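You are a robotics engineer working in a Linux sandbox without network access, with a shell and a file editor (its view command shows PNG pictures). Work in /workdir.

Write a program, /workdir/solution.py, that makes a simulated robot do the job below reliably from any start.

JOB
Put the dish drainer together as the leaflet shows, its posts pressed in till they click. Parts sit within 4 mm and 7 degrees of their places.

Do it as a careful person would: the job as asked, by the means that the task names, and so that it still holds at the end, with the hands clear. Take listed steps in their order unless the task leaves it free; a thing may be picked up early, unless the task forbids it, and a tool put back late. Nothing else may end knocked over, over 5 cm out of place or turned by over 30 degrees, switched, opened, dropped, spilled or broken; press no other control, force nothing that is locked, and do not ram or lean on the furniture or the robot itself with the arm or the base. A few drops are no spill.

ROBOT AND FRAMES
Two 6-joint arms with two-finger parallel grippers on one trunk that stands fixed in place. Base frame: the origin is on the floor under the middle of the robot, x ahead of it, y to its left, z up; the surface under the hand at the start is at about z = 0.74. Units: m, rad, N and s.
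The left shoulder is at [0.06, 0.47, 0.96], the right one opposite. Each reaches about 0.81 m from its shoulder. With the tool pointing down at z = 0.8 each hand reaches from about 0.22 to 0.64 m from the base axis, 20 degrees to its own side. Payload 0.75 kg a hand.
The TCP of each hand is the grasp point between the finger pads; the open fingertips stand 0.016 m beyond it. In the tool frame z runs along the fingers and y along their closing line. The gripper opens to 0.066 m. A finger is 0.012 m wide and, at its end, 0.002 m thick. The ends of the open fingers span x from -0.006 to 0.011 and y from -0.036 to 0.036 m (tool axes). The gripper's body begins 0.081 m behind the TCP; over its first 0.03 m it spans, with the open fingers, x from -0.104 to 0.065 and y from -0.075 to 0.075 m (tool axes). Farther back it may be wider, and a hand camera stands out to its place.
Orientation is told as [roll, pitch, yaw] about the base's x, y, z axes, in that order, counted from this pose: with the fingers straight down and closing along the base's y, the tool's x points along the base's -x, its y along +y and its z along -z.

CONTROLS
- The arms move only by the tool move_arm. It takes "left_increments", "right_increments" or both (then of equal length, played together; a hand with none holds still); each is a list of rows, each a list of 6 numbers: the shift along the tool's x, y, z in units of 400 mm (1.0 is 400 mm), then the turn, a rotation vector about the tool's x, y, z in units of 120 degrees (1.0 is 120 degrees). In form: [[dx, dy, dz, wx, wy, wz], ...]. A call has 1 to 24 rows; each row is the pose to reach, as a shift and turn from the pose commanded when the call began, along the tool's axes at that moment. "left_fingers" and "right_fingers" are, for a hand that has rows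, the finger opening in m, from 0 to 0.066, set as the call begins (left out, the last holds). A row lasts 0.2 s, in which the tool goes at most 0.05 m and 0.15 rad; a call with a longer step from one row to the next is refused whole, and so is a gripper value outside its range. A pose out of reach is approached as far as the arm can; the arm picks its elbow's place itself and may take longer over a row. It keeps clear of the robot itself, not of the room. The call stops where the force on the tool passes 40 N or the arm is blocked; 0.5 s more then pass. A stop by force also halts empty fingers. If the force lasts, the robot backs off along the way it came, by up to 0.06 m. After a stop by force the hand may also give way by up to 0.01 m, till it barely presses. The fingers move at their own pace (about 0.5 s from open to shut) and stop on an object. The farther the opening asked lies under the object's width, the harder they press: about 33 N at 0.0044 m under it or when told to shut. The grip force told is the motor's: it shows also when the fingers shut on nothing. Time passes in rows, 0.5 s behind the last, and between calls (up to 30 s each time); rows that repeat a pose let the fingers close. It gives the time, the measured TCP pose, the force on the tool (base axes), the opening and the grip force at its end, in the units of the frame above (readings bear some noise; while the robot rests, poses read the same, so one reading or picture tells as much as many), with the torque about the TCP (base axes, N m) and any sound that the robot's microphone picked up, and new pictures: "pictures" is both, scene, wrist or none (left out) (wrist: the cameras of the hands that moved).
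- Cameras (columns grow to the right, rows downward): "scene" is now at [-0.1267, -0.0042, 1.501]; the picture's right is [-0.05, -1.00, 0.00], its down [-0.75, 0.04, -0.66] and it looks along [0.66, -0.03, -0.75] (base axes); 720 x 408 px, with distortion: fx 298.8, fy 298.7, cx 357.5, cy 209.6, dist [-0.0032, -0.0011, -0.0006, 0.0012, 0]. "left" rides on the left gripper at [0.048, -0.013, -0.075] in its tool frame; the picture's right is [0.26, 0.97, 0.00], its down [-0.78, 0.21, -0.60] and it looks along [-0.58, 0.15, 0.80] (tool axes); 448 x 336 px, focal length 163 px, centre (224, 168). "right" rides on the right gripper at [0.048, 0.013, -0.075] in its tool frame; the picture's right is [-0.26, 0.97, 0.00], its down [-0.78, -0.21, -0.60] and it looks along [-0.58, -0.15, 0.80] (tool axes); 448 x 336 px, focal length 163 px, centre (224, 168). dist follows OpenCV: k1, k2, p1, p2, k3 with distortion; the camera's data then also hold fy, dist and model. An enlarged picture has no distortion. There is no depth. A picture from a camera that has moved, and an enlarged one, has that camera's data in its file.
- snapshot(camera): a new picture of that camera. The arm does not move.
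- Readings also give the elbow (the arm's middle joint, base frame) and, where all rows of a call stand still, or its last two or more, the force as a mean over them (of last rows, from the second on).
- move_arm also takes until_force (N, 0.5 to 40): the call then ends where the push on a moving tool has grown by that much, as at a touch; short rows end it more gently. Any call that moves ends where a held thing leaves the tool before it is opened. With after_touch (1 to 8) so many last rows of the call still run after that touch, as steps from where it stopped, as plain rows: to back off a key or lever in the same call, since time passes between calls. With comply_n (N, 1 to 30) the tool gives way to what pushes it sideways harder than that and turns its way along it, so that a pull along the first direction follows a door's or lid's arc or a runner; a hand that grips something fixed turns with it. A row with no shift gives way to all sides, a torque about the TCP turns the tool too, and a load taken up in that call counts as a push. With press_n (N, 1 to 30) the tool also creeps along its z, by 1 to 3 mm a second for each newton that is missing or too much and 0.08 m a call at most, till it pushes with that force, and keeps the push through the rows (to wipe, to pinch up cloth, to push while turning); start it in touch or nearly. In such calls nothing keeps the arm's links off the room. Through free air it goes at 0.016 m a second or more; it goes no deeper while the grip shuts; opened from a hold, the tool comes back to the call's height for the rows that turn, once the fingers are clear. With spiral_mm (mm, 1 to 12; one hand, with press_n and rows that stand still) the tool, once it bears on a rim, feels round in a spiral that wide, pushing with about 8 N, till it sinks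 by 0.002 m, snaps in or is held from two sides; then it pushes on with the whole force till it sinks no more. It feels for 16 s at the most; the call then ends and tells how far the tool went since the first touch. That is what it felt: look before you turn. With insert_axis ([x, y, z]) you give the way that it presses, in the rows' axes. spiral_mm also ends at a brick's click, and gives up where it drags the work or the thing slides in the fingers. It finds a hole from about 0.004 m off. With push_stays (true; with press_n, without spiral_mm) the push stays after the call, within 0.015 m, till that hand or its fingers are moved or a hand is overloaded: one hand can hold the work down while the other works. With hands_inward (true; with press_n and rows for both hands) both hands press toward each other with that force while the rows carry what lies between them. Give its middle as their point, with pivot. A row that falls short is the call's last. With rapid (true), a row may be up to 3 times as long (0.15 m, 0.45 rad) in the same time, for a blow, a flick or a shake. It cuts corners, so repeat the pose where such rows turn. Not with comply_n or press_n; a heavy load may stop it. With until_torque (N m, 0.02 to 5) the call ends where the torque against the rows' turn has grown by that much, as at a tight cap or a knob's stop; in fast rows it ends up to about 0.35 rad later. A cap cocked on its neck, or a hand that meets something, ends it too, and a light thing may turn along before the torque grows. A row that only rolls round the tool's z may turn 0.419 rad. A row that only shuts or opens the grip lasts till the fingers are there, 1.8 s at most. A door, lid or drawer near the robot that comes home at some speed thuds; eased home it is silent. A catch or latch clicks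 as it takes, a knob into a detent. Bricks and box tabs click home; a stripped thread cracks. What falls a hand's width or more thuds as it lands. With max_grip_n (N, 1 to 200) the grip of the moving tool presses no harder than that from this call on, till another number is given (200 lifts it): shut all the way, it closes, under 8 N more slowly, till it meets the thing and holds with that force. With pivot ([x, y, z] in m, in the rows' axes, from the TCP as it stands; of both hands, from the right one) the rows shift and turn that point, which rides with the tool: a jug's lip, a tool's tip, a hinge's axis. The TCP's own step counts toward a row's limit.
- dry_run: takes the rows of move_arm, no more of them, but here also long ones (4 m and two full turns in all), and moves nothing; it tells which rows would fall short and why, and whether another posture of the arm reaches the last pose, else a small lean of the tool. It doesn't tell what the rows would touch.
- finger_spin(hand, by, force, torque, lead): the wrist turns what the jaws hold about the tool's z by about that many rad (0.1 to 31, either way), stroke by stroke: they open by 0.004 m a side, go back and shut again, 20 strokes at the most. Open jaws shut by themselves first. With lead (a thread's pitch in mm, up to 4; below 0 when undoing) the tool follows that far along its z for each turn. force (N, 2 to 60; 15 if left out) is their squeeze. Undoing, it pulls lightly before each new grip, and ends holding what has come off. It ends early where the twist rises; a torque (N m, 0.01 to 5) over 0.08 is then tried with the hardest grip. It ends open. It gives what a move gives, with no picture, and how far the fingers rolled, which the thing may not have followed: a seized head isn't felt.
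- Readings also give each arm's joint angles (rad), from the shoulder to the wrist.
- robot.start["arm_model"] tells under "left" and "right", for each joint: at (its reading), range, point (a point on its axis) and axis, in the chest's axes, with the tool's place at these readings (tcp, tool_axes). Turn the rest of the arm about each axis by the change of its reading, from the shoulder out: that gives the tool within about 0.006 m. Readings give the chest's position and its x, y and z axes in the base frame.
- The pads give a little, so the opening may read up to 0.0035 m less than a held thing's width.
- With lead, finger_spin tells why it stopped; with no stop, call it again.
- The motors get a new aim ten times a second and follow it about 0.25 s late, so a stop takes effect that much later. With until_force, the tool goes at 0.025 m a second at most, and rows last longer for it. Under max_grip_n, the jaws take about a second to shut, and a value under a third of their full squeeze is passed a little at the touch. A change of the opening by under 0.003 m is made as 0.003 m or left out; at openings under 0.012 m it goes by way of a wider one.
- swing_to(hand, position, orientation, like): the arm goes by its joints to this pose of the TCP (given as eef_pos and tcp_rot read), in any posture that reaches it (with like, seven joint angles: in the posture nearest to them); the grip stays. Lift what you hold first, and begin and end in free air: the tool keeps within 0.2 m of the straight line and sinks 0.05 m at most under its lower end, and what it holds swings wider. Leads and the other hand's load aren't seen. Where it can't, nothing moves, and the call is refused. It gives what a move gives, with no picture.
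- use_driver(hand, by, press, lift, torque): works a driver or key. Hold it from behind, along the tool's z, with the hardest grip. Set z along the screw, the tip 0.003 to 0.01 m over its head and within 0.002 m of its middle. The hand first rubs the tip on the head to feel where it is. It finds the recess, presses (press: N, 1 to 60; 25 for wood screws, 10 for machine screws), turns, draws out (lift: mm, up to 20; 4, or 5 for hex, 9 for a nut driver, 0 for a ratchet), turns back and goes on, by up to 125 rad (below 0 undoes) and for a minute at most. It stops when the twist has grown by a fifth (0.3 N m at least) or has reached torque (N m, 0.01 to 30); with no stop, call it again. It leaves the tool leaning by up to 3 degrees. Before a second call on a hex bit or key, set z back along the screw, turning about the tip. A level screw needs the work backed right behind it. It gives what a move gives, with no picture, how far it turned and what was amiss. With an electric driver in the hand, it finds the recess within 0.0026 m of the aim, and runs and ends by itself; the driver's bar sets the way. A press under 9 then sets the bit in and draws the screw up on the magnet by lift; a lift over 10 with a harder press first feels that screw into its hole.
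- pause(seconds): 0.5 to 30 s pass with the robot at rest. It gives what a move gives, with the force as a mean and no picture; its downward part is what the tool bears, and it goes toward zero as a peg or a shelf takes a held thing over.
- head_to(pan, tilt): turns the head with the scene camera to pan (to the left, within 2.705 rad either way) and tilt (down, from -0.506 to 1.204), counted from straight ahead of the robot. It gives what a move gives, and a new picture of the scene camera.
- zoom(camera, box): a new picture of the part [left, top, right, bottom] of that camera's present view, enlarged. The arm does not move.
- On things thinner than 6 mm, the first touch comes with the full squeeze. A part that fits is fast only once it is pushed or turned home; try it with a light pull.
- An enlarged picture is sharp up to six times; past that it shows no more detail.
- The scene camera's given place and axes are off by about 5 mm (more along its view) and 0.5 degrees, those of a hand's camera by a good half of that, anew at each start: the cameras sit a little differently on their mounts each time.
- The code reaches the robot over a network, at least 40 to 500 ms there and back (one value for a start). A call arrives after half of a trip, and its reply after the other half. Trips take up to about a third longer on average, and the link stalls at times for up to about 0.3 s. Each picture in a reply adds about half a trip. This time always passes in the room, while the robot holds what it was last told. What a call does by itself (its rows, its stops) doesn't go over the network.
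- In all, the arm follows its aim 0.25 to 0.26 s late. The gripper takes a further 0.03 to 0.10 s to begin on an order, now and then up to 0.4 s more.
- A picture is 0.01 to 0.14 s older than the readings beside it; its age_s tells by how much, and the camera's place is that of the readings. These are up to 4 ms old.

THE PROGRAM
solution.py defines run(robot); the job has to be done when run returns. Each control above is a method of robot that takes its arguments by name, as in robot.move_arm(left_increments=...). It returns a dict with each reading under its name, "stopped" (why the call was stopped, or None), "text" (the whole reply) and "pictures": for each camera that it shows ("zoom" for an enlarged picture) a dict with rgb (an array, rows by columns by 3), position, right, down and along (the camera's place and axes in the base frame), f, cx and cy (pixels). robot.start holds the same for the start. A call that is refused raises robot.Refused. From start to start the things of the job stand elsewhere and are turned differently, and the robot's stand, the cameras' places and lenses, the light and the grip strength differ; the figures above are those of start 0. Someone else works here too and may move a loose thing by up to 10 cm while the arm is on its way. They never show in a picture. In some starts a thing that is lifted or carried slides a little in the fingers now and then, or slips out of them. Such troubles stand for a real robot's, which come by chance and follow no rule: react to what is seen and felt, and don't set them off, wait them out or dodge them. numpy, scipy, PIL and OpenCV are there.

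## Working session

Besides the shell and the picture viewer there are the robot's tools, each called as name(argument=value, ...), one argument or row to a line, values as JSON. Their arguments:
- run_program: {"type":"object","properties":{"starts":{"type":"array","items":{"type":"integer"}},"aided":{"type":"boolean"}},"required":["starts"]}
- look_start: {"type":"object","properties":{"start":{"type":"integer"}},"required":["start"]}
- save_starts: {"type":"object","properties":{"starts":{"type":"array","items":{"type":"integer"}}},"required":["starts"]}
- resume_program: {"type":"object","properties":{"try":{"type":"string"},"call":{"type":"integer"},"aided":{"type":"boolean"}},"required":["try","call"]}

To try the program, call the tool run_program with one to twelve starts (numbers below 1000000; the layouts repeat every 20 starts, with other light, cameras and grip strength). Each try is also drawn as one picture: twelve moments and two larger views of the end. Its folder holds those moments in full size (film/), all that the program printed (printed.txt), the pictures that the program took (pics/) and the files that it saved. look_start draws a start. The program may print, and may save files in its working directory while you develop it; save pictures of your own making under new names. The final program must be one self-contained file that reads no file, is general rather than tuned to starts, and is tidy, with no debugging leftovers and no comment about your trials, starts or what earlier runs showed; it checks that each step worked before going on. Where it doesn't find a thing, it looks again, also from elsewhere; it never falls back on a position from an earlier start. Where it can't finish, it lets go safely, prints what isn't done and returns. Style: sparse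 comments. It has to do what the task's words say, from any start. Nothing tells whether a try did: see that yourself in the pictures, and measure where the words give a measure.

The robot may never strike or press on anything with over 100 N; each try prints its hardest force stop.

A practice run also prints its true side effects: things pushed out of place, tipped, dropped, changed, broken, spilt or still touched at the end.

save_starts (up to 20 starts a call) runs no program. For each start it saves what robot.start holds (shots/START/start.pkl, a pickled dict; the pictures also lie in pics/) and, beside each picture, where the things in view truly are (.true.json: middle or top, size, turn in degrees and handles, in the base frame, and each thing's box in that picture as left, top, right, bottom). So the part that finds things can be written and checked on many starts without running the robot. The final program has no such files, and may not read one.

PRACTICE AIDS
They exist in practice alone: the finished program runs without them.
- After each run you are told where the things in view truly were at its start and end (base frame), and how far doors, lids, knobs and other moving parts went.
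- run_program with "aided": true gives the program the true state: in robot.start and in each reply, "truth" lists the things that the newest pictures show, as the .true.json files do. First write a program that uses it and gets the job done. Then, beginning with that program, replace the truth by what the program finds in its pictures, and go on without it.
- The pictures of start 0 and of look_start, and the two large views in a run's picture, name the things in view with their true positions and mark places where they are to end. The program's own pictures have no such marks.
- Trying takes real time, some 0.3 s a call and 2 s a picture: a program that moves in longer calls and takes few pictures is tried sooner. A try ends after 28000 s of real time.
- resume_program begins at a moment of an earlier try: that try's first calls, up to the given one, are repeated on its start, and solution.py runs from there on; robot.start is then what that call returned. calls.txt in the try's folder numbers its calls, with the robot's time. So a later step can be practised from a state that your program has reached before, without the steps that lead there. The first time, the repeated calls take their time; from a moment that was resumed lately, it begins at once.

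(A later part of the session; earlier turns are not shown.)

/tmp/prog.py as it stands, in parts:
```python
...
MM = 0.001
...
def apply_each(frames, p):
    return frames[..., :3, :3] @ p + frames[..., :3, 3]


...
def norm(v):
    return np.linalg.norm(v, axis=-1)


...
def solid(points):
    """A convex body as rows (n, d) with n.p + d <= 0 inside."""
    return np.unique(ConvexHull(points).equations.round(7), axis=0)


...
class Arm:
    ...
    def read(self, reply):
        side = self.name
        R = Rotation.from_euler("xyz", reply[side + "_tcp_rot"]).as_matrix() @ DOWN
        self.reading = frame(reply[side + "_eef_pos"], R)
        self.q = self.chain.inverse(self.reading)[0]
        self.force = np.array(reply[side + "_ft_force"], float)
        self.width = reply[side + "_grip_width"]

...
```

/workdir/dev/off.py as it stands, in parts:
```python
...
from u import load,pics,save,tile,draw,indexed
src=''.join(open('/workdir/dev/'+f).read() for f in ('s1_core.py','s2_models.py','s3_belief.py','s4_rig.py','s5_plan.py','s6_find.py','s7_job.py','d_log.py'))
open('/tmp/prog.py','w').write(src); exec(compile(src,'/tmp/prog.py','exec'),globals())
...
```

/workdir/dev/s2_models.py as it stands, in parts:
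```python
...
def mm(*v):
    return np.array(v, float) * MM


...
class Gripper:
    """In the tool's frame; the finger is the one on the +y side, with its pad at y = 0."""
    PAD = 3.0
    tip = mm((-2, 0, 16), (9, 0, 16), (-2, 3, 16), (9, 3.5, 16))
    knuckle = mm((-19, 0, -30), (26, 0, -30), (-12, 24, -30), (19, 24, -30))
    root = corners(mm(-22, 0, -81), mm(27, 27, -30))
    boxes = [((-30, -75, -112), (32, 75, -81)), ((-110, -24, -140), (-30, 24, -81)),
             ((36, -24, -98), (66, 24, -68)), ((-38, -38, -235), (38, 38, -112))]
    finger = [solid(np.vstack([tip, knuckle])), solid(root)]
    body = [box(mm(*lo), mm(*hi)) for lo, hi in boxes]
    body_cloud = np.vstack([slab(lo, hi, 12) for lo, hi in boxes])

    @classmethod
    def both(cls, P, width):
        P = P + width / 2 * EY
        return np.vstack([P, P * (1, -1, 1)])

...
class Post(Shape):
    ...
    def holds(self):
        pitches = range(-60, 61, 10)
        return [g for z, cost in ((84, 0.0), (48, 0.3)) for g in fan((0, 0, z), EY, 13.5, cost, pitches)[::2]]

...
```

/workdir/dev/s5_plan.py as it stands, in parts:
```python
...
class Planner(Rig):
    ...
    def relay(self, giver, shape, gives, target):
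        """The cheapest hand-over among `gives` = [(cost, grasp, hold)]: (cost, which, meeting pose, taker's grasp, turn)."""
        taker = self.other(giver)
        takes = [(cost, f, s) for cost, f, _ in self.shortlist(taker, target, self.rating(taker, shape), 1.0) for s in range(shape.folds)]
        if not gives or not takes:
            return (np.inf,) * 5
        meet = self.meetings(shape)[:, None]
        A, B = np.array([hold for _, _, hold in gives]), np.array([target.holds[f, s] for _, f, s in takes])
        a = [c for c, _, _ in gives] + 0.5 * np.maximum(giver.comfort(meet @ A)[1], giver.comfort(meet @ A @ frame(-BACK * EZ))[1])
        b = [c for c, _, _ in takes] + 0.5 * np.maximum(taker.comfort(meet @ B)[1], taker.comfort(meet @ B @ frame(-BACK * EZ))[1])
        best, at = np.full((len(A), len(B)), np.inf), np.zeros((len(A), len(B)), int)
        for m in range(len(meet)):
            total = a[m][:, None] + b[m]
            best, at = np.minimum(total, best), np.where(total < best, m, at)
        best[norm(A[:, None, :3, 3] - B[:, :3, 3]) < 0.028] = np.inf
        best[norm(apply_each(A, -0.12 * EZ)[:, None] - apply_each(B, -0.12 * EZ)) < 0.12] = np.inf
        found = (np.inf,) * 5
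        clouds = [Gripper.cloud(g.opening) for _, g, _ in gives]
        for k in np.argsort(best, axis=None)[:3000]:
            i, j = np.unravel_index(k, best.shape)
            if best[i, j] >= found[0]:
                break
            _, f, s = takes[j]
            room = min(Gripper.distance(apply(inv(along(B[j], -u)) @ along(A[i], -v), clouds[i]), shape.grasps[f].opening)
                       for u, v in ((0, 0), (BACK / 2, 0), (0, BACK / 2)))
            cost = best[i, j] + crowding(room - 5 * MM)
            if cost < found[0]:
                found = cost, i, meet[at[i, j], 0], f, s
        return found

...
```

```bash
cd /workdir/dev; python - <<'E'
s=open('s5_plan.py').read()
a=s.index("        best[norm(A[:, None"); b=s.index("        found = (np.inf,) * 5\n        clouds")
s=s[:a]+'''        for *p, r in Gripper.core:
            for *q, t in Gripper.core:
                best[norm(apply_each(A, p)[:, None] - apply_each(B, q)) < r + t + 8 * MM] = np.inf
'''+s[b:]
open('s5_plan.py','w').write(s)
s=open('s2_models.py').read()
s=s.replace("    finger = [solid(","""    core = mm((3, 0, 8, 7), (3, 0, -10, 14), (3, 0, -30, 22), (3, 0, -55, 24), (0, 0, -90, 28), (0, 50, -96, 20), (0, -50, -96, 20),
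              (-80, 0, -110, 26), (50, 0, -83, 15))
    finger = [solid(""").replace("(48, 0.3)","(44, 0.3)").replace("pitches = range(-60, 61, 10)\n        return [g","pitches = range(-70, 71, 10)\n        return [g")
open('s2_models.py','w').write(s)
E
(python b2.py 0 1 2 3 4 5 6 7 8 9 > /tmp/o1 2>&1 &) ; python b2.py 10 11 12 13 14 15 16 17 18 19 > /tmp/o2 2>&1; sleep 15; cat /tmp/o1 /tmp/o2
```

```text
0  h:L17 h:L17 h:L17 h:L17 h:L17 h:L17 s:R12w c:R12 d:R20 d:R10 p:R40 !!no hand can bring the post 2 to its place 3s
1  h:L12 h:L17 h:L17 h:L17 h:L17 h:L17 s:R0w c:R0 d:R0 d:R0 p:R20 p:R40 p:R10 p:R70>L40 5s
2  h:L12 h:L17 h:L17 h:L17 h:L17 h:L17 s:R0w c:R0 d:R0 d:R0 p:R30 p:R20 p:R50 p:R0 5s
3  h:L12 h:L17 h:L17 h:L17 h:L17 h:L17 s:R0w c:R0 d:R0 d:R0 p:R10 p:R30 p:R0 p:R40 5s
4  h:L17 h:L17 h:L17 h:L17 h:L17 h:L17 s:R0w c:R0 d:R10 d:R0 p:R30 !!no hand can bring the post 2 to its place 3s
5  h:L12 h:L17 h:L17 h:L17 h:L17 h:L17 s:R12w c:R12 d:R20 d:R10 p:R30 p:R40 !!no hand can bring the post 3 to its place 4s
6  h:L12 h:L17 h:L17 h:L17 h:L17 h:L17 s:R0w c:R0 d:R0 d:R0 p:R30 p:R10 p:R50 p:R0 4s
7  h:L17 h:L17 h:L17 h:L17 h:L17 h:L17 !!no hand can bring the sponge dish to its place 2s
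8  h:L12 h:L17 h:L17 h:L17 h:L17 h:L17 s:R0w c:R0 d:R0 d:R0 p:R20 p:R40 p:R10 p:R70>L40 5s
9  h:L27 h:L17 h:L17 h:L17 h:L17 h:L17 s:R24w c:R24 d:R30 d:L50 p:R40 p:R20 p:R10 p:R0 4s
10  h:L17 h:L17 h:L17 h:L17 h:L17 h:L17 s:R12w c:R0 d:R20 d:R10 p:R40 !!no hand can bring the post 2 to its place 3s
11  h:L12 h:L17 h:L17 h:L17 h:L17 h:L17 s:R0w c:R0 d:R0 d:R0 p:R10 p:R30 p:R0 p:R50 6s
12  h:L12 h:L17 h:L17 h:L17 h:L17 h:L17 s:R0w c:R0 d:R0 d:R0 p:R30 p:R40 p:R10 p:R70>L40 5s
13  h:L12 h:L17 h:L17 h:L17 h:L17 h:L17 s:R0w c:R0 d:R0 d:R0 p:R20 p:R40 p:R10 p:R70>L40 5s
14  h:L12 h:L17 h:L17 h:L17 h:L17 h:L17 s:R12w c:R0 d:R0 d:R0 p:R20 p:R40 p:R10 p:R70>L40 5s
15  h:L17 h:L17 h:L17 h:L17 h:L17 h:L17 s:R0w c:R0 d:R10 d:R0 p:R30 !!no hand can bring the post 2 to its place 3s
16  h:L12 h:L17 h:L17 h:L17 h:L17 h:L17 s:R12w c:R0 d:R10 d:R0 p:R20 p:R30 p:R70>L40 p:R70>L40 6s
17  h:L12 h:L17 h:L17 h:L17 h:L17 h:L17 s:R0w c:R0 d:R0 d:R0 p:R20 p:R40 p:R10 p:R70>L40 5s
18  h:L12 h:L17 h:L17 h:L17 h:L17 h:L17 s:R12w c:R0 d:R0 d:R0 p:R10 p:R30 p:R70>L40 p:R0 6s
19  h:L17 h:L17 h:L17 h:L17 h:L17 h:L17 s:R0w c:R0 d:R10 d:R0 p:R30 !!no hand can bring the post 2 to its place 3s
```

```bash
cd /workdir; ls; ls dev; wc -l dev/*.py; cat dev/mk.sh; cat dev/s1_core.py
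```

```text
dev
pics
runs
shots
solution.py
start0
a1.py
a10.py
a2.py
a3.py
a4.py
a5.py
a6.py
a7.py
a8.py
a9.py
b1.py
b2.py
b3.py
cal1.pkl
d_log.py
e1.py
e2.py
e3.py
e4.py
kin0.py
m0.py
mk.sh
off.py
old
s1_core.py
s2_models.py
s3_belief.py
s4_rig.py
s5_plan.py
s6_find.py
s7_job.py
t1.py
t2.py
t3.py
t4.py
t5.py
t6.py
t7.py
t8.py
t9.py
u.py
x_lib.py
     8 dev/a1.py
    14 dev/a10.py
    30 dev/a2.py
    20 dev/a3.py
    22 dev/a4.py
    14 dev/a5.py
    14 dev/a6.py
    11 dev/a7.py
    23 dev/a8.py
    40 dev/a9.py
    14 dev/b1.py
    49 dev/b2.py
     9 dev/b3.py
    32 dev/d_log.py
    31 dev/e1.py
    24 dev/e2.py
    25 dev/e3.py
    42 dev/e4.py
    20 dev/kin0.py
    25 dev/m0.py
    56 dev/off.py
   408 dev/s1_core.py
   307 dev/s2_models.py
   228 dev/s3_belief.py
   206 dev/s4_rig.py
   217 dev/s5_plan.py
   102 dev/s6_find.py
   257 dev/s7_job.py
    18 dev/t1.py
    19 dev/t2.py
    28 dev/t3.py
     6 dev/t4.py
    26 dev/t5.py
    16 dev/t6.py
    14 dev/t7.py
    29 dev/t8.py
    11 dev/t9.py
    62 dev/u.py
    40 dev/x_lib.py
  2517 total
cd /workdir/dev; cat s1_core.py s2_models.py s3_belief.py s4_rig.py s5_plan.py s6_find.py s7_job.py d_log.py $1 > ../solution.py; python -m pyflakes ../solution.py 2>/dev/null | head; python -c "import ast;ast.parse(open('/workdir/solution.py').read())"
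import copy

import numpy as np
import cv2
from scipy.linalg import block_diag
from scipy.spatial import ConvexHull
from scipy.spatial.transform import Rotation

MM = 0.001
DEG = np.pi / 180
TABLE = 0.74
EX, EY, EZ = np.eye(3)
DOWN = np.diag([-1.0, 1.0, -1.0])
RNG = np.random.default_rng(0)


# ---------------------------------------------------------------- geometry

def rot(v):
    return cv2.Rodrigues(np.asarray(v, float))[0]


def rotvec(R):
    return Rotation.from_matrix(R).as_rotvec()


def frame(p=(0, 0, 0), R=None):
    T = np.eye(4)
    T[:3, 3] = p
    if R is not None:
        T[:3, :3] = R
    return T


def flat(x, y, z, yaw=0.0):
    return frame((x, y, z), rot((0, 0, yaw)))


def inv(T):
    return frame(-T[:3, :3].T @ T[:3, 3], T[:3, :3].T)


def apply(T, P):
    return np.asarray(P, float) @ T[:3, :3].T + T[:3, 3]


def apply_each(frames, p):
    return frames[..., :3, :3] @ p + frames[..., :3, 3]


def twist(x):
    return frame(x[:3], rot(x[3:6]))


def untwist(T):
    return np.r_[T[:3, 3], rotvec(T[:3, :3])]


def nudged(T, x):
    """T shifted and turned about its own origin, along the outer frame's axes."""
    return frame(T[:3, 3] + x[:3], rot(x[3:6]) @ T[:3, :3])


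def gap(A, B):
    """The nudge that takes A to B."""
    return np.r_[B[:3, 3] - A[:3, 3], rotvec(B[:3, :3] @ A[:3, :3].T)]


def raised(T, dz):
    return frame(T[:3, 3] + dz * EZ, T[:3, :3])


def along(T, dz):
    return T @ frame(dz * EZ)


def norm(v):
    return np.linalg.norm(v, axis=-1)


def unit(v):
    v = np.asarray(v, float)
    return v / np.maximum(norm(v), 1e-12)[..., None]


def wrap(a):
    return (a + np.pi) % (2 * np.pi) - np.pi


def yaw_of(T):
    return np.arctan2(T[1, 0] - T[0, 1], T[0, 0] + T[1, 1])


def tilt_of(T):
    return np.arccos(np.clip(T[2, 2], -1, 1))


def corners(lo, hi):
    return np.array([(x, y, z) for x in (lo[0], hi[0]) for y in (lo[1], hi[1]) for z in (lo[2], hi[2])], float)


def solid(points):
    """A convex body as rows (n, d) with n.p + d <= 0 inside."""
    return np.unique(ConvexHull(points).equations.round(7), axis=0)


def box(lo, hi):
    return solid(corners(lo, hi))


def prism(x, y, r, z0, z1):
    a = np.arange(8) * np.pi / 4
    return solid([(x + r * np.cos(t), y + r * np.sin(t), z) for t in a for z in (z0, z1)])


def placed(T, solids):
    back = inv(T)
    return [s @ back for s in solids]


def distance(P, solids):
    """The least distance of the points from the bodies (a little short near corners)."""
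    return min((s[:, :3] @ P.T + s[:, 3:]).max(0).min() for s in solids) if len(P) and solids else 1.0


def hidden(eye, P, solids):
    out = np.zeros(len(P), bool)
    D = P - eye
    length = norm(D)
    for s in solids:
        rate = D @ s[:, :3].T
        rate[np.abs(rate) < 1e-12] = 1e-12
        t = -(s[:, :3] @ eye + s[:, 3]) / rate
        enter = np.where(rate < 0, t, 0).max(1).clip(0)
        leave = np.where(rate > 0, t, 1).min(1).clip(None, 1)
        out |= (leave - enter) * length > 0.8 * MM
    return out


# ---------------------------------------------------------------- edges
# A row holds a point, its tangent, its outward side, the picture channel that
# shows it, and the sign of that channel's outward change (0: either).

ANY, LIGHT, TEAL, YELLOW = range(4)


def edge_rows(P, T, out, channel, sign):
    E = np.zeros((len(P), 11))
    E[:, :3], E[:, 3:6], E[:, 6:9], E[:, 9], E[:, 10] = P, T, out, channel, sign
    return E


def line(a, b, step=3 * MM):
    a, b = np.array(a, float), np.array(b, float)
    n = max(1, int(round(norm(b - a) / step)))
    return a + np.outer((np.arange(n) + 0.5) / n, b - a), np.tile(unit(b - a), (n, 1))


def arc(centre, r, u=EX, v=EY, a0=0.0, a1=2 * np.pi, n=12):
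    a = a0 + (a1 - a0) * (np.arange(n) + 0.5) / n
    c, s = np.cos(a)[:, None], np.sin(a)[:, None]
    return centre + r * (c * u + s * v), c * v - s * u


def segment(a, b, out, channel=ANY, sign=0, step=3 * MM):
    return edge_rows(*line(a, b, step), out, channel, sign)


def ring(centre, r, channel=ANY, sign=0, u=EX, v=EY, n=12):
    P, T = arc(np.array(centre, float), r, u, v, n=n)
    return edge_rows(P, T, (P - centre) / r, channel, sign)


def tube(curve, r, eye, channel=ANY, sign=0):
    C, T = curve
    side = unit(np.cross(T, C - eye))
    r = np.reshape(r, (-1, 1))
    return np.vstack([edge_rows(C + s * r * side, T, s * side, channel, sign) for s in (1, -1)])


def ball(centre, r, eye, channel=ANY, sign=0, n=20):
    d = unit(centre - eye)
    u = unit(np.cross(d, EZ + 0.01 * EX))
    return ring(centre, r, channel, sign, u, np.cross(d, u), n)


# ---------------------------------------------------------------- pictures

class View:
    BINS = 16

    def __init__(self, picture):
        self.rgb = np.asarray(picture["rgb"])
        self.h, self.w = self.rgb.shape[:2]
        self.f = picture["f"]
        self.centre = np.array([picture["cx"], picture["cy"]]) - 0.5
        axes = np.array([picture[k] for k in ("right", "down", "along")], float).T
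        self.told = frame(picture["position"], Rotation.from_matrix(axes).as_matrix())
        self.pose = self.told
        self.cache = {}

    def pixels(self, P):
        """Pixels of points given in the camera's frame."""
        return self.centre + self.f * P[..., :2] / np.maximum(P[..., 2:], 0.005)

    def project(self, P):
        return self.pixels(apply(inv(self.pose), P))

    def rays(self, uv):
        xy = (np.atleast_2d(uv) - self.centre) / self.f
        return np.c_[xy, np.ones(len(xy))] @ self.pose[:3, :3].T

    def on_level(self, uv, z):
        d = self.rays(uv)
        return self.pose[:3, 3] + d * ((z - self.pose[2, 3]) / d[:, 2])[:, None]

    def inside(self, uv, margin=2):
        return ((uv > margin) & (uv < np.array([self.w, self.h]) - 1 - margin)).all(-1)

    def logs(self):
        if "logs" not in self.cache:
            self.cache["logs"] = np.log(cv2.GaussianBlur(self.rgb.astype(np.float32), (0, 0), 0.7) + 12)
        return self.cache["logs"]

    def channel(self, which):
        r, g, b = cv2.split(self.logs())
        if which == LIGHT:
            return np.exp((r + g + b) / 3)
        if which == TEAL:
            return np.clip((g + b) / 2 - r, -0.1, 0.7)
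        return np.clip((r + g) / 2 - b, 0.2, 1.6)

    def slope(self, which):
        if ("slope", which) not in self.cache:
            if which == ANY:
                g = self.slope(LIGHT)
                for other in (0.7 * self.slope(TEAL), 0.7 * self.slope(YELLOW)):
                    g = np.where((norm(other) > norm(g))[..., None], other, g)
            else:
                plane = self.channel(which)
                g = np.dstack([cv2.Sobel(plane, -1, 1, 0), cv2.Sobel(plane, -1, 0, 1)]) / 8
                if which == LIGHT:
                    g /= cv2.GaussianBlur(plane, (0, 0), 4)[..., None]
            self.cache["slope", which] = g
        return self.cache["slope", which]

    def response(self, which, spread):
        """Edge evidence by direction, widened by `spread` pixels; maps shrink as it grows."""
        if ("raw", which) not in self.cache:
            g = self.slope(which)
            size = norm(g) + 1e-6
            weight = size ** 2 / (size ** 2 + 0.035 ** 2)
            maps = []
            for k in range(self.BINS):
                a = 2 * np.pi * k / self.BINS
                c = (g[..., 0] * np.float32(np.cos(a)) + g[..., 1] * np.float32(np.sin(a))) / size
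                c = np.square(c if which == ANY else np.maximum(c, 0))
                maps.append(np.square(np.square(c)) * weight)
            self.cache["raw", which] = maps
        if (which, spread) not in self.cache:
            shrink = max(1, spread // 2)
            maps = []
            for m in self.cache["raw", which]:
                if spread > 1:
                    m = cv2.dilate(cv2.blur(m, (2, 2)), np.ones((spread | 1, spread | 1), np.uint8))[::shrink, ::shrink]
                maps.append(cv2.GaussianBlur(m, (0, 0), 0.6 * spread / shrink))
            maps = np.array(maps)
            maps -= 0.6 * maps.mean(0)
            self.cache[which, spread] = np.pad(maps, ((0, 0), (1, 1), (1, 1))), shrink
        return self.cache[which, spread]


class Sight:
    """The visible edges of one thing in one view; `place(x)` is the thing in the camera's frame."""

    def __init__(self, view, edges, place, blockers=(), weight=1.0):
        self.view, self.edges, self.place, self.blockers, self.weight = view, edges, place, blockers, weight

    def prepare(self, x):
        T = self.place(x)
        E = self.edges(inv(T)[:3, 3])
        P = apply(T, E[:, :3])
        uv = self.view.pixels(P)
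        keep = (P[:, 2] > 0.02) & self.view.inside(uv)
        keep[keep] = ~hidden(np.zeros(3), P[keep], self.blockers)
        E, P, uv = E[keep], P[keep], uv[keep]
        tangent = self.view.pixels(P + 1e-4 * E[:, 3:6] @ T[:3, :3].T) - uv
        out = self.view.pixels(P + 1e-4 * E[:, 6:9] @ T[:3, :3].T) - uv
        n = unit(tangent)[:, ::-1] * (1, -1)
        n *= np.where((n * out).sum(1) * np.where(E[:, 10] < 0, -1, 1) < 0, -1, 1)[:, None]
        keep = norm(tangent) * P[:, 2] / self.view.f > 0.12e-4
        self.E, self.uv, self.normal, self.depth = E[keep], uv[keep], n[keep], P[keep, 2]
        return len(self.E)

    def jacobian(self, x, steps):
        J = np.zeros((len(self.E), 2, len(x)))
        for k in np.flatnonzero(steps):
            y = x.copy()
            y[k] += 0.01 * steps[k]
            J[:, :, k] = 100 * (self.view.pixels(apply(self.place(y), self.E[:, :3])) - self.uv)
        return J

    def evidence(self, uv, spread, rows=slice(None)):
        """Summed response for each set of pixels in uv (sets, points, 2)."""
        total = np.zeros(len(uv))
        normal, channel = self.normal[rows], self.E[rows, 9]
        k = np.round(np.arctan2(normal[:, 1], normal[:, 0]) * View.BINS / (2 * np.pi)).astype(int) % View.BINS
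        for which in np.unique(channel):
            maps, shrink = self.view.response(int(which), spread)
            m = channel == which
            ij = (uv[:, m] / shrink + 1.5).astype(int)
            total += maps[k[m], ij[..., 1].clip(0, maps.shape[1] - 1), ij[..., 0].clip(0, maps.shape[2] - 1)].sum(1)
        return total

    def offsets(self, reach):
        """For each point the distance along its normal to the picture's edge, and how clear that edge is."""
        d = np.arange(-reach - 1, reach + 1.1, 0.5)
        at = (self.uv[:, None] + d[None, :, None] * self.normal[:, None]).astype(np.float32)
        rise = np.zeros(at.shape[:2])
        for which in np.unique(self.E[:, 9]):
            m = self.E[:, 9] == which
            g = cv2.remap(self.view.slope(int(which)), at[m], None, cv2.INTER_CUBIC)
            r = (g * self.normal[m, None]).sum(2)
            r = np.abs(r) if which == ANY else np.maximum(r, 0)
            rise[m] = r * (r / (norm(g) + 1e-6)) ** 2
        mid, before, after = rise[:, 1:-1], rise[:, :-2], rise[:, 2:]
        clear = mid ** 2 / (mid ** 2 + 0.03 ** 2)
        merit = (mid >= before) * (mid > after) * np.sqrt(mid) * np.exp(-(d[1:-1] / reach) ** 2)
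        i, j = np.arange(len(mid)), merit.argmax(1)
        bend = np.minimum(before[i, j] - 2 * mid[i, j] + after[i, j], -1e-9)
        fine = np.clip(0.25 * (before[i, j] - after[i, j]) / bend, -0.25, 0.25)
        return d[1:-1][j] + fine, clear[i, j] * (merit[i, j] > 0)


class Fit:
    """Finds the x (prior: zero mean, deviations sigma) that lays the sights' edges on the pictures."""

    def __init__(self, sights, sigma, x=None):
        self.sights = sights
        self.sigma = np.array(sigma, float)
        self.x = np.zeros(len(self.sigma)) if x is None else np.array(x, float)
        self.cov = np.diag(self.sigma ** 2)
        self.support, self.count = 0.0, 0

    def seen(self):
        return [s for s in self.sights if s.prepare(self.x)]

    def find(self, tries=1500):
        sights = self.seen()
        if sights:
            doubt = np.median(np.concatenate([norm(norm(s.jacobian(self.x, self.sigma))) for s in sights]))
            self.search([s for s in (16, 8, 4) if s < 0.7 * doubt] + [2], tries).refine()
        return self

    def search(self, spreads, tries):
        scale = np.where(self.sigma > 0, self.sigma, 1)
        root = np.diag((self.sigma > 0) * 1.0)
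        for spread in spreads:
            sights = self.seen()
            count = sum(len(s.E) for s in sights)
            if not count:
                break
            rows = slice(None, None, 1 + count // 260)
            J = [s.jacobian(self.x, self.sigma)[rows] for s in sights]
            points = sum(len(j) * s.weight for j, s in zip(J, sights))
            motion = sum(j.reshape(-1, len(scale)).T @ j.reshape(-1, len(scale)) for j in J) / sum(map(len, J))
            local = np.linalg.cholesky(np.linalg.inv(motion / spread ** 2 + 2 * np.eye(len(scale)))) * (self.sigma > 0)[:, None]
            if spread != spreads[0]:
                root = 1.5 * local

            def score(Z):
                total = sum(s.weight * s.evidence(s.uv[rows] + (Z @ j.reshape(-1, len(scale)).T).reshape(len(Z), -1, 2),
                                                  spread, rows) for s, j in zip(sights, J))
                return total / points - 0.004 * ((Z + self.x / scale) ** 2).sum(1)

            Z = RNG.normal(size=(tries if spread == spreads[0] else 300, len(scale))) @ root.T
            Z[0] = 0
            S = score(Z)
            for keep, size in ((40, 1.0), (30, 0.8), (20, 0.6), (10, 0.45), (6, 0.3), (4, 0.2)):
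                best = np.argsort(-S)[:keep]
                new = Z[RNG.choice(best, 300)] + size * RNG.normal(size=(300, len(scale))) @ local.T
                Z, S = np.vstack([Z[best], new]), np.r_[S[best], score(new)]
            self.x = self.x + Z[S.argmax()] * self.sigma
        return self

    def refine(self, reaches=(4, 3, 2, 2, 1.5)):
        scale = np.where(self.sigma > 0, self.sigma, 1)
        for reach in reaches:
            sights = self.seen()
            if not sights:
                self.support = 0.0
                break
            A = np.vstack([(s.jacobian(self.x, self.sigma) * s.normal[:, :, None]).sum(1) for s in sights])
            found = [s.offsets(reach) for s in sights]
            d, clear = (np.concatenate(c) for c in zip(*found))
            trust = np.concatenate([s.weight / (1 + (0.25 * MM * s.view.f / s.depth) ** 2) for s in sights])
            z = np.zeros(len(scale))
            for _ in range(5):
                w = trust * clear / (1 + ((d - A @ z) / (0.35 * reach)) ** 2) ** 2
                H = A.T @ (A * w[:, None]) + np.eye(len(z))
                z = np.linalg.solve(H, A.T @ (w * d) - self.x / scale)
            self.x = self.x + z * self.sigma
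            self.cov = np.linalg.inv(H) * np.outer(self.sigma, self.sigma)
            hits = clear * (np.abs(d - A @ z) < 1.2)
            self.support, self.count = hits.mean(), len(hits)
            for s, h in zip(sights, np.split(hits, np.cumsum([len(s.E) for s in sights])[:-1])):
                s.hits = h
        return self
```

```bash
cd /workdir; cat dev/s2_models.py
```

```text
# ---------------------------------------------------------------- the gripper

def mm(*v):
    return np.array(v, float) * MM


def slab(lo, hi, step=5):
    """Points on the surface of a box given in mm."""
    axes = [np.linspace(a, b, int(np.ceil((b - a) / step)) + 1) for a, b in zip(lo, hi)]
    P = np.stack(np.meshgrid(*axes), -1).reshape(-1, 3)
    return P[((P == lo) | (P == hi)).any(1)] * MM


def rod(a, b, r):
    cube = corners(-r * np.ones(3), r * np.ones(3))
    return solid(np.vstack([a + cube, b + cube]))


class Gripper:
    """In the tool's frame; the finger is the one on the +y side, with its pad at y = 0."""
    PAD = 3.0
    tip = mm((-2, 0, 16), (9, 0, 16), (-2, 3, 16), (9, 3.5, 16))
    knuckle = mm((-19, 0, -30), (26, 0, -30), (-12, 24, -30), (19, 24, -30))
    root = corners(mm(-22, 0, -81), mm(27, 27, -30))
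    boxes = [((-30, -75, -112), (32, 75, -81)), ((-110, -24, -140), (-30, 24, -81)),
             ((36, -24, -98), (66, 24, -68)), ((-38, -38, -235), (38, 38, -112))]
    core = mm((3, 0, 8, 7), (3, 0, -10, 14), (3, 0, -30, 22), (3, 0, -55, 24), (0, 0, -90, 28), (0, 50, -96, 20), (0, -50, -96, 20),
              (-80, 0, -110, 26), (50, 0, -83, 15))
    finger = [solid(np.vstack([tip, knuckle])), solid(root)]
    body = [box(mm(*lo), mm(*hi)) for lo, hi in boxes]
    body_cloud = np.vstack([slab(lo, hi, 12) for lo, hi in boxes])

    @classmethod
    def both(cls, P, width):
        P = P + width / 2 * EY
        return np.vstack([P, P * (1, -1, 1)])

    @classmethod
    def fingers(cls, width):
        solids = placed(frame(width / 2 * EY), cls.finger)
        return solids + [s * (1, -1, 1, 1) for s in solids]

    @classmethod
    def outline(cls, width):
        return np.vstack([cls.both(np.vstack([cls.tip, cls.knuckle, cls.root]), width)]
                         + [corners(mm(*lo), mm(*hi)) for lo, hi in cls.boxes])

    @classmethod
    def cloud(cls, width):
        t = np.linspace(0, 1, 12)[:, None, None]
        rings = (1 - t) * cls.tip + t * cls.knuckle
        P = np.vstack([rings.reshape(-1, 3), ((rings + rings[:, [1, 3, 0, 2]]) / 2).reshape(-1, 3), slab((-22, 0, -81), (27, 27, -30), 9)])
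        return np.vstack([cls.both(P, width), cls.body_cloud])

    @classmethod
    def distance(cls, P, width):
        """How near the points come to the gripper."""
        P = P[(np.abs(P - mm(-22, 0, -110)) < mm(120, 110, 160)).all(1)]
        folded = np.c_[P[:, 0], np.abs(P[:, 1]) - width / 2, P[:, 2]]
        return min(distance(folded, cls.finger), distance(P[P[:, 2] < -0.035], cls.body))

    @staticmethod
    def edges(width):
        E = []
        for s in (1, -1):
            near, far = mm(8.0, s * 3.45, 16) + s * width / 2 * EY, mm(-1.3, 0, 16) + s * width / 2 * EY
            back, inner = mm(4.3, s * 7.8, -20), mm(-7.07, s * 2.0, -20)
            E.append(segment(near + 0.05 * back, near + back, (1, 0.3 * s, 0), LIGHT, 1, 1.5 * MM))
            E.append(segment(far + 0.05 * inner, far + inner, -s * EY, LIGHT, 1, 1.5 * MM))
            E.append(segment(far, far + mm(9, 0, 0), (0, -s, 0.3), LIGHT, 1, 1.5 * MM))
        return np.vstack(E)


# ---------------------------------------------------------------- the kit
# Sizes in mm. Each thing's origin is the middle of its underside.

def join(curves):
    return tuple(np.vstack(c) for c in zip(*curves))


def column(x, y, r, z0, z1):
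    return np.vstack([arc(mm(x, y, z), r * MM, n=8)[0] for z in np.linspace(z0, z1, int((z1 - z0) / 5) + 2)])


def walls(a, b, z0, z1, t, x=0.0, y=0.0):
    return [((x - a, y - b, z0), (x - a + t, y + b, z1)), ((x + a - t, y - b, z0), (x + a, y + b, z1)),
            ((x - a, y - b, z0), (x + a, y - b + t, z1)), ((x - a, y + b - t, z0), (x + a, y + b, z1))]


def box_edges(eye, lo, hi, channel, sign, step=3):
    """The outline of a box in `channel`, and its creases in any."""
    lo, hi, E = mm(*lo), mm(*hi), []
    for k in range(3):
        i, j = (k + 1) % 3, (k + 2) % 3
        for si in (-1, 1):
            for sj in (-1, 1):
                a, b, out = lo.copy(), hi.copy(), np.zeros(3)
                a[i] = b[i] = hi[i] if si > 0 else lo[i]
                a[j] = b[j] = hi[j] if sj > 0 else lo[j]
                out[i], out[j] = si, sj
                facing = int(si * (eye[i] - a[i]) > 0) + int(sj * (eye[j] - a[j]) > 0)
                if facing:
                    E.append(segment(a, b, out, *((channel, sign) if facing == 1 else (ANY, 0)), step * MM))
    return np.vstack(E)


def frame_edges(a, b, z, channel=ANY, sign=0, x=0.0, y=0.0, trim=0.0, step=3):
    c, E = mm(x, y, z), []
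    for out, run, d, half in ((EX, EY, a, b), (-EX, EY, a, b), (EY, EX, b, a), (-EY, EX, b, a)):
        mid, arm = c + out * d * MM, run * (half - trim) * MM
        E.append(segment(mid - arm, mid + arm, out, channel, sign, step * MM))
    return np.vstack(E)


class Grasp:
    """The tool's pose in a thing's frame, for fingers that close along `closing` on `point`."""

    def __init__(self, point, closing, approach, width, cost, depth=4.0, slack=8.0):
        R = np.c_[np.cross(closing, approach), closing, approach]
        self.pad = mm(Gripper.PAD, 0, depth)
        self.pose = frame(mm(*point) - R @ self.pad, R)
        self.width = width * MM
        self.opening = min((width + 2 * slack) * MM, 0.066)
        self.cost = cost + 0.5 * (np.arccos(np.clip(-approach[2], -1, 1)) / (35 * DEG)) ** 2


def fan(point, closing, width, cost, pitches, approach=-EZ, **options):
    """Grasps that lean about the closing line, with the hand either way round."""
    return [Grasp(point, s * closing, rot(p * DEG * closing) @ approach, width, cost, **options) for p in pitches for s in (1, -1)]


class Shape:
    boxes, columns, floors = (), (), ()
    folds = 2
    trust = 0.6

    def __init__(self):
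        self.solids = [box(mm(*lo), mm(*hi)) for lo, hi in list(self.boxes) + list(self.floors)]
        self.solids += [prism(*mm(x, y, r, z0, z1 - 1.2)) for x, y, r, z0, z1 in self.columns]
        self.cloud = np.vstack([slab(*b) for b in self.boxes] + [column(*c) for c in self.columns])
        self.measure()

    def measure(self):
        self.flats = [box(mm(*lo), mm(*hi)) for lo, hi in self.floors]
        P = np.vstack([self.cloud] + [corners(mm(*lo), mm(*hi)) for lo, hi in self.floors])
        self.hull = P[ConvexHull(P).vertices]
        self.envelope = solid(self.hull)
        self.middle = (P.min(0) + P.max(0)) / 2
        self.turns = np.array([flat(0, 0, 0, 2 * np.pi * k / self.folds) for k in range(self.folds)])
        self.grasps = self.holds()

    def holds(self):
        return []

    def visible(self, eye):
        E = self.edges(eye)
        return E[~hidden(eye, E[:, :3], self.solids)]


class Base(Shape):
    HOOPS = [(-144.2 + 30 * k, -31.9) for k in range(6)]
    POSTS = [(-127.2 + 84 * k, 74.1) for k in range(4)]
    PEGS, WELL, FLOOR = (55.0, -31.9), (123.1, -31.9), 8.0
    floors = [((-163, -108, 0), (163, 108, FLOOR))]
    boxes = walls(164, 109, 0, 19, 3) + walls(31.5, 55.5, FLOOR, 21.5, 2, *WELL)
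    columns = ([(x, y + s, 7.3, 8, 26) for x, y in HOOPS for s in (-45, 45)] + [(x, y, 9.4, 8, 24) for x, y in POSTS]
               + [(55.0, -31.9 + s, 3, 8, 20) for s in (-24, 24)])
    folds, trust = 1, 0.5

    def edges(self, eye):
        E = []
        for x, y, r, _, z in self.columns:
            if r > 5:
                bore, drop = (3.1, 1.0) if r < 8 else (4.5, 0.65)
                E.append(ring(mm(x, y, z - drop), bore * MM, LIGHT, 1))
            E.append(ring(mm(x, y, z), (r if r > 5 else 2.07) * MM, LIGHT, -1, n=12 if r > 5 else 6))
        for out, run, d, half in ((EX, EY, 162.5, 90), (-EX, EY, 162.5, 90), (EY, EX, 107.9, 145), (-EY, EX, 107.9, 145)):
            if eye @ out < d * MM:
                mid = out * d * MM + mm(0, 0, 18.2)
                rim = tube(line(mid - run * half * MM, mid + run * half * MM, 6 * MM), 2 * MM, eye, LIGHT, 1)
                E.append(rim[rim[:, 6:9] @ (out + 0.3 * EZ) > 0])
        return np.vstack(E + [frame_edges(32.3, 56.35, 22.2, LIGHT, -1, *self.WELL, trim=5, step=5)])


class Hoop(Shape):
    feet = mm((0, 45, 0), (0, -45, 0))
    trust = 0.4

    def __init__(self):
        y, z, r = mm(45, 85, 16.7)
        parts = [line((0, r - y, z), (0, y - r, z))]
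        for s in (-1, 1):
            parts += [line((0, s * y, 0.002), (0, s * y, z - r)), arc(np.array([0, s * (y - r), z - r]), r, s * EY, EZ, 0, np.pi / 2, 7)]
        self.wire = join(parts)
        self.cloud = np.vstack([self.wire[0] + 3 * MM * d for d in (EX, -EX, EY, -EY, EZ)] + [self.feet])
        path = mm((0, -45, 0), (0, -45, 74), (0, -34, 85), (0, 34, 85), (0, 45, 74), (0, 45, 0))
        self.solids = [rod(a, b, 2.2 * MM) for a, b in zip(path, path[1:])]
        self.measure()

    def holds(self):
        grasps = []
        for y, cost, rolls in ((0, 0.0, range(0, 37, 12)), (22, 0.6, range(-36, 37, 12))):
            for roll in rolls:
                R = rot(roll * DEG * EY)
                grasps += fan((0, y, 85), R @ EX, 6, cost, range(-48, 49, 12), R @ -EZ)
        return grasps

    def edges(self, eye):
        return tube(self.wire, 2.95 * MM, eye)

    def visible(self, eye):
        return self.edges(eye)


class Dish(Shape):
    boxes = walls(25, 42, 0, 26, 2.8) + [((-25, -42, 0), (25, 42, 2.5))]
    feet = mm((0, 24, 3), (0, -24, 3))

    def holds(self):
        pitches = range(-48, 49, 12)
        return (fan((23.5, 0, 19), EX, 3, 0.0, pitches, depth=7) + fan((0, 40.5, 19), EY, 3, 0.3, pitches, depth=7)
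                + fan((0, 0, 15), EX, 50, 0.0, pitches, depth=7))

    def edges(self, eye):
        return np.vstack([box_edges(eye, (-25.05, -42.1, 0), (25.05, 42.1, 26), YELLOW, -1), frame_edges(22.1, 39.1, 26)]
                         + [ring(mm(0, y, 3), 4.85 * MM, YELLOW, 1) for y in (-24, 24)])


class Cup(Shape):
    SLOTS = (-17.0, 17.0)
    boxes = (walls(28, 52, 0, 80, 2.8) + [((-28, -52, 0), (28, 52, 2.5))]
             + [((x - 2, y - 4, 3), (x + 2, y + 4, 79)) for y in SLOTS for x in (-23, 23)])
    feet = mm((25, 49, 80), (-25, 49, 80), (25, -49, 80), (-25, -49, 80))

    def holds(self):
        pitches = range(-48, 49, 12)
        return (fan((0, 0, 62), EX, 56, 0.0, pitches) + fan((0, 28, 62), EX, 56, 0.6, pitches)
                + fan((26.5, 0, 71), EX, 3, 0.8, pitches, depth=6) + fan((0, 50.5, 71), EY, 3, 1.0, pitches, depth=6))

    def edges(self, eye):
        return np.vstack([box_edges(eye, (-28, -52, 0), (28, 52, 80), TEAL, -1), frame_edges(25.1, 49.1, 80)])


class Divider(Shape):
    boxes = [((-24.4, -1.4, 0), (24.4, 1.4, 73.5)), ((-12, -1.4, 73.5), (12, 1.4, 98))]
    feet = mm((24, 0, 0), (-24, 0, 0), (24, 0, 74), (-24, 0, 74))
    trust = 0.5

    def holds(self):
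        return fan((0, 0, 90), EY, 3, 0.0, range(-60, 61, 10), depth=6)

    def edges(self, eye):
        w, z, t, r, h, b = mm(24.5, 73.8, 13, 7.2, 100, 1.5)
        parts = [(line((r - t, 0, h), (t - r, 0, h), 2 * MM), EZ), (line((0.004 - w, 0, 0), (w - 0.004, 0, 0)), -EZ)]
        for s in (-1, 1):
            bend = arc(np.array([s * (t - r), 0, h - r]), r, s * EX, EZ, 0, np.pi / 2, 4)
            parts += [(line((s * w, 0, 0.004), (s * w, 0, z)), s * EX), (line((s * w, 0, z), (s * t, 0, z), 2 * MM), EZ),
                      (line((s * t, 0, z), (s * t, 0, h - r), 2 * MM), s * EX), (bend, unit(bend[0] - (s * (t - r), 0, h - r)))]
        E = np.vstack([edge_rows(P, T, out, ANY, 0) for (P, T), out in parts])
        near = 1.0 if eye[1] > 0 else -1.0
        side = np.where(((eye - E[:, :3]) * E[:, 6:9]).sum(1) > 0, -near, near)
        E[:, 1], E[:, 7] = side * b, side
        return E


class Post(Shape):
    columns = [(0, 0, 4, 0, 14), (0, 0, 6.8, 14, 98), (0, 0, 7.5, 98, 108), (0, 0, 4, 108, 111)]
    feet = mm((0, 0, 0), (0, 0, 20))
    folds, trust = 24, 0.5

    def holds(self):
        pitches = range(-70, 71, 10)
        return [g for z, cost in ((84, 0.0), (44, 0.3)) for g in fan((0, 0, z), EY, 13.5, cost, pitches)[::2]]

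    def edges(self, eye):
        shaft = line(mm(0, 0, 16), mm(0, 0, 94), 3.3 * MM)
        top = ball(mm(0, 0, 103.3), 7.8 * MM, eye)
        pin = tube(line(mm(0, 0, 2), mm(0, 0, 12), 2 * MM), 4 * MM, eye, TEAL, -1)
        return np.vstack([tube(shaft, np.linspace(7.25, 6.3, len(shaft[0])) * MM, eye, TEAL, -1), top[top[:, 8] > -0.55], pin])


class HoopBoard(Shape):
    HOOPS = [(-90 + 36 * k, 0) for k in range(6)]
    floors = [((-119, -119, 0), (119, 119, 10))]
    columns = [(x, s, 6.8, 10, 36) for x, _ in HOOPS for s in (-45, 45)]
    trust = 0.4

    def edges(self, eye):
        E = [box_edges(eye, (-119.6, -119.6, 0), (119.6, 119.6, 9.8), YELLOW, -1, 8)]
        for x, y, r, _, z in self.columns:
            E += [ring(mm(x, y, z), r * MM, n=8), tube(line(mm(x, y, 14), mm(x, y, 34), 7 * MM), r * MM, eye)]
        return np.vstack(E)


class PostBoard(Shape):
    POSTS = [(-84.5 + 56 * k, 84.5) for k in range(4)]
    DIVIDERS = [(-88, -73), (-88, -21)]
    floors = HoopBoard.floors
    boxes = [((x - 19.5, y - 7, 10), (x + 19.5, y + 7, 27)) for x, y in DIVIDERS]
    columns = [(x, y, 8, 10, 28) for x, y in POSTS]
    folds, trust = 1, 0.4

    def edges(self, eye):
        return np.vstack([box_edges(eye, (-119.6, -119.6, 0), (119.6, 119.6, 9.8), YELLOW, -1, 8)]
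                         + [box_edges(eye, lo, hi, ANY, 0, 5) for lo, hi in self.boxes])
```

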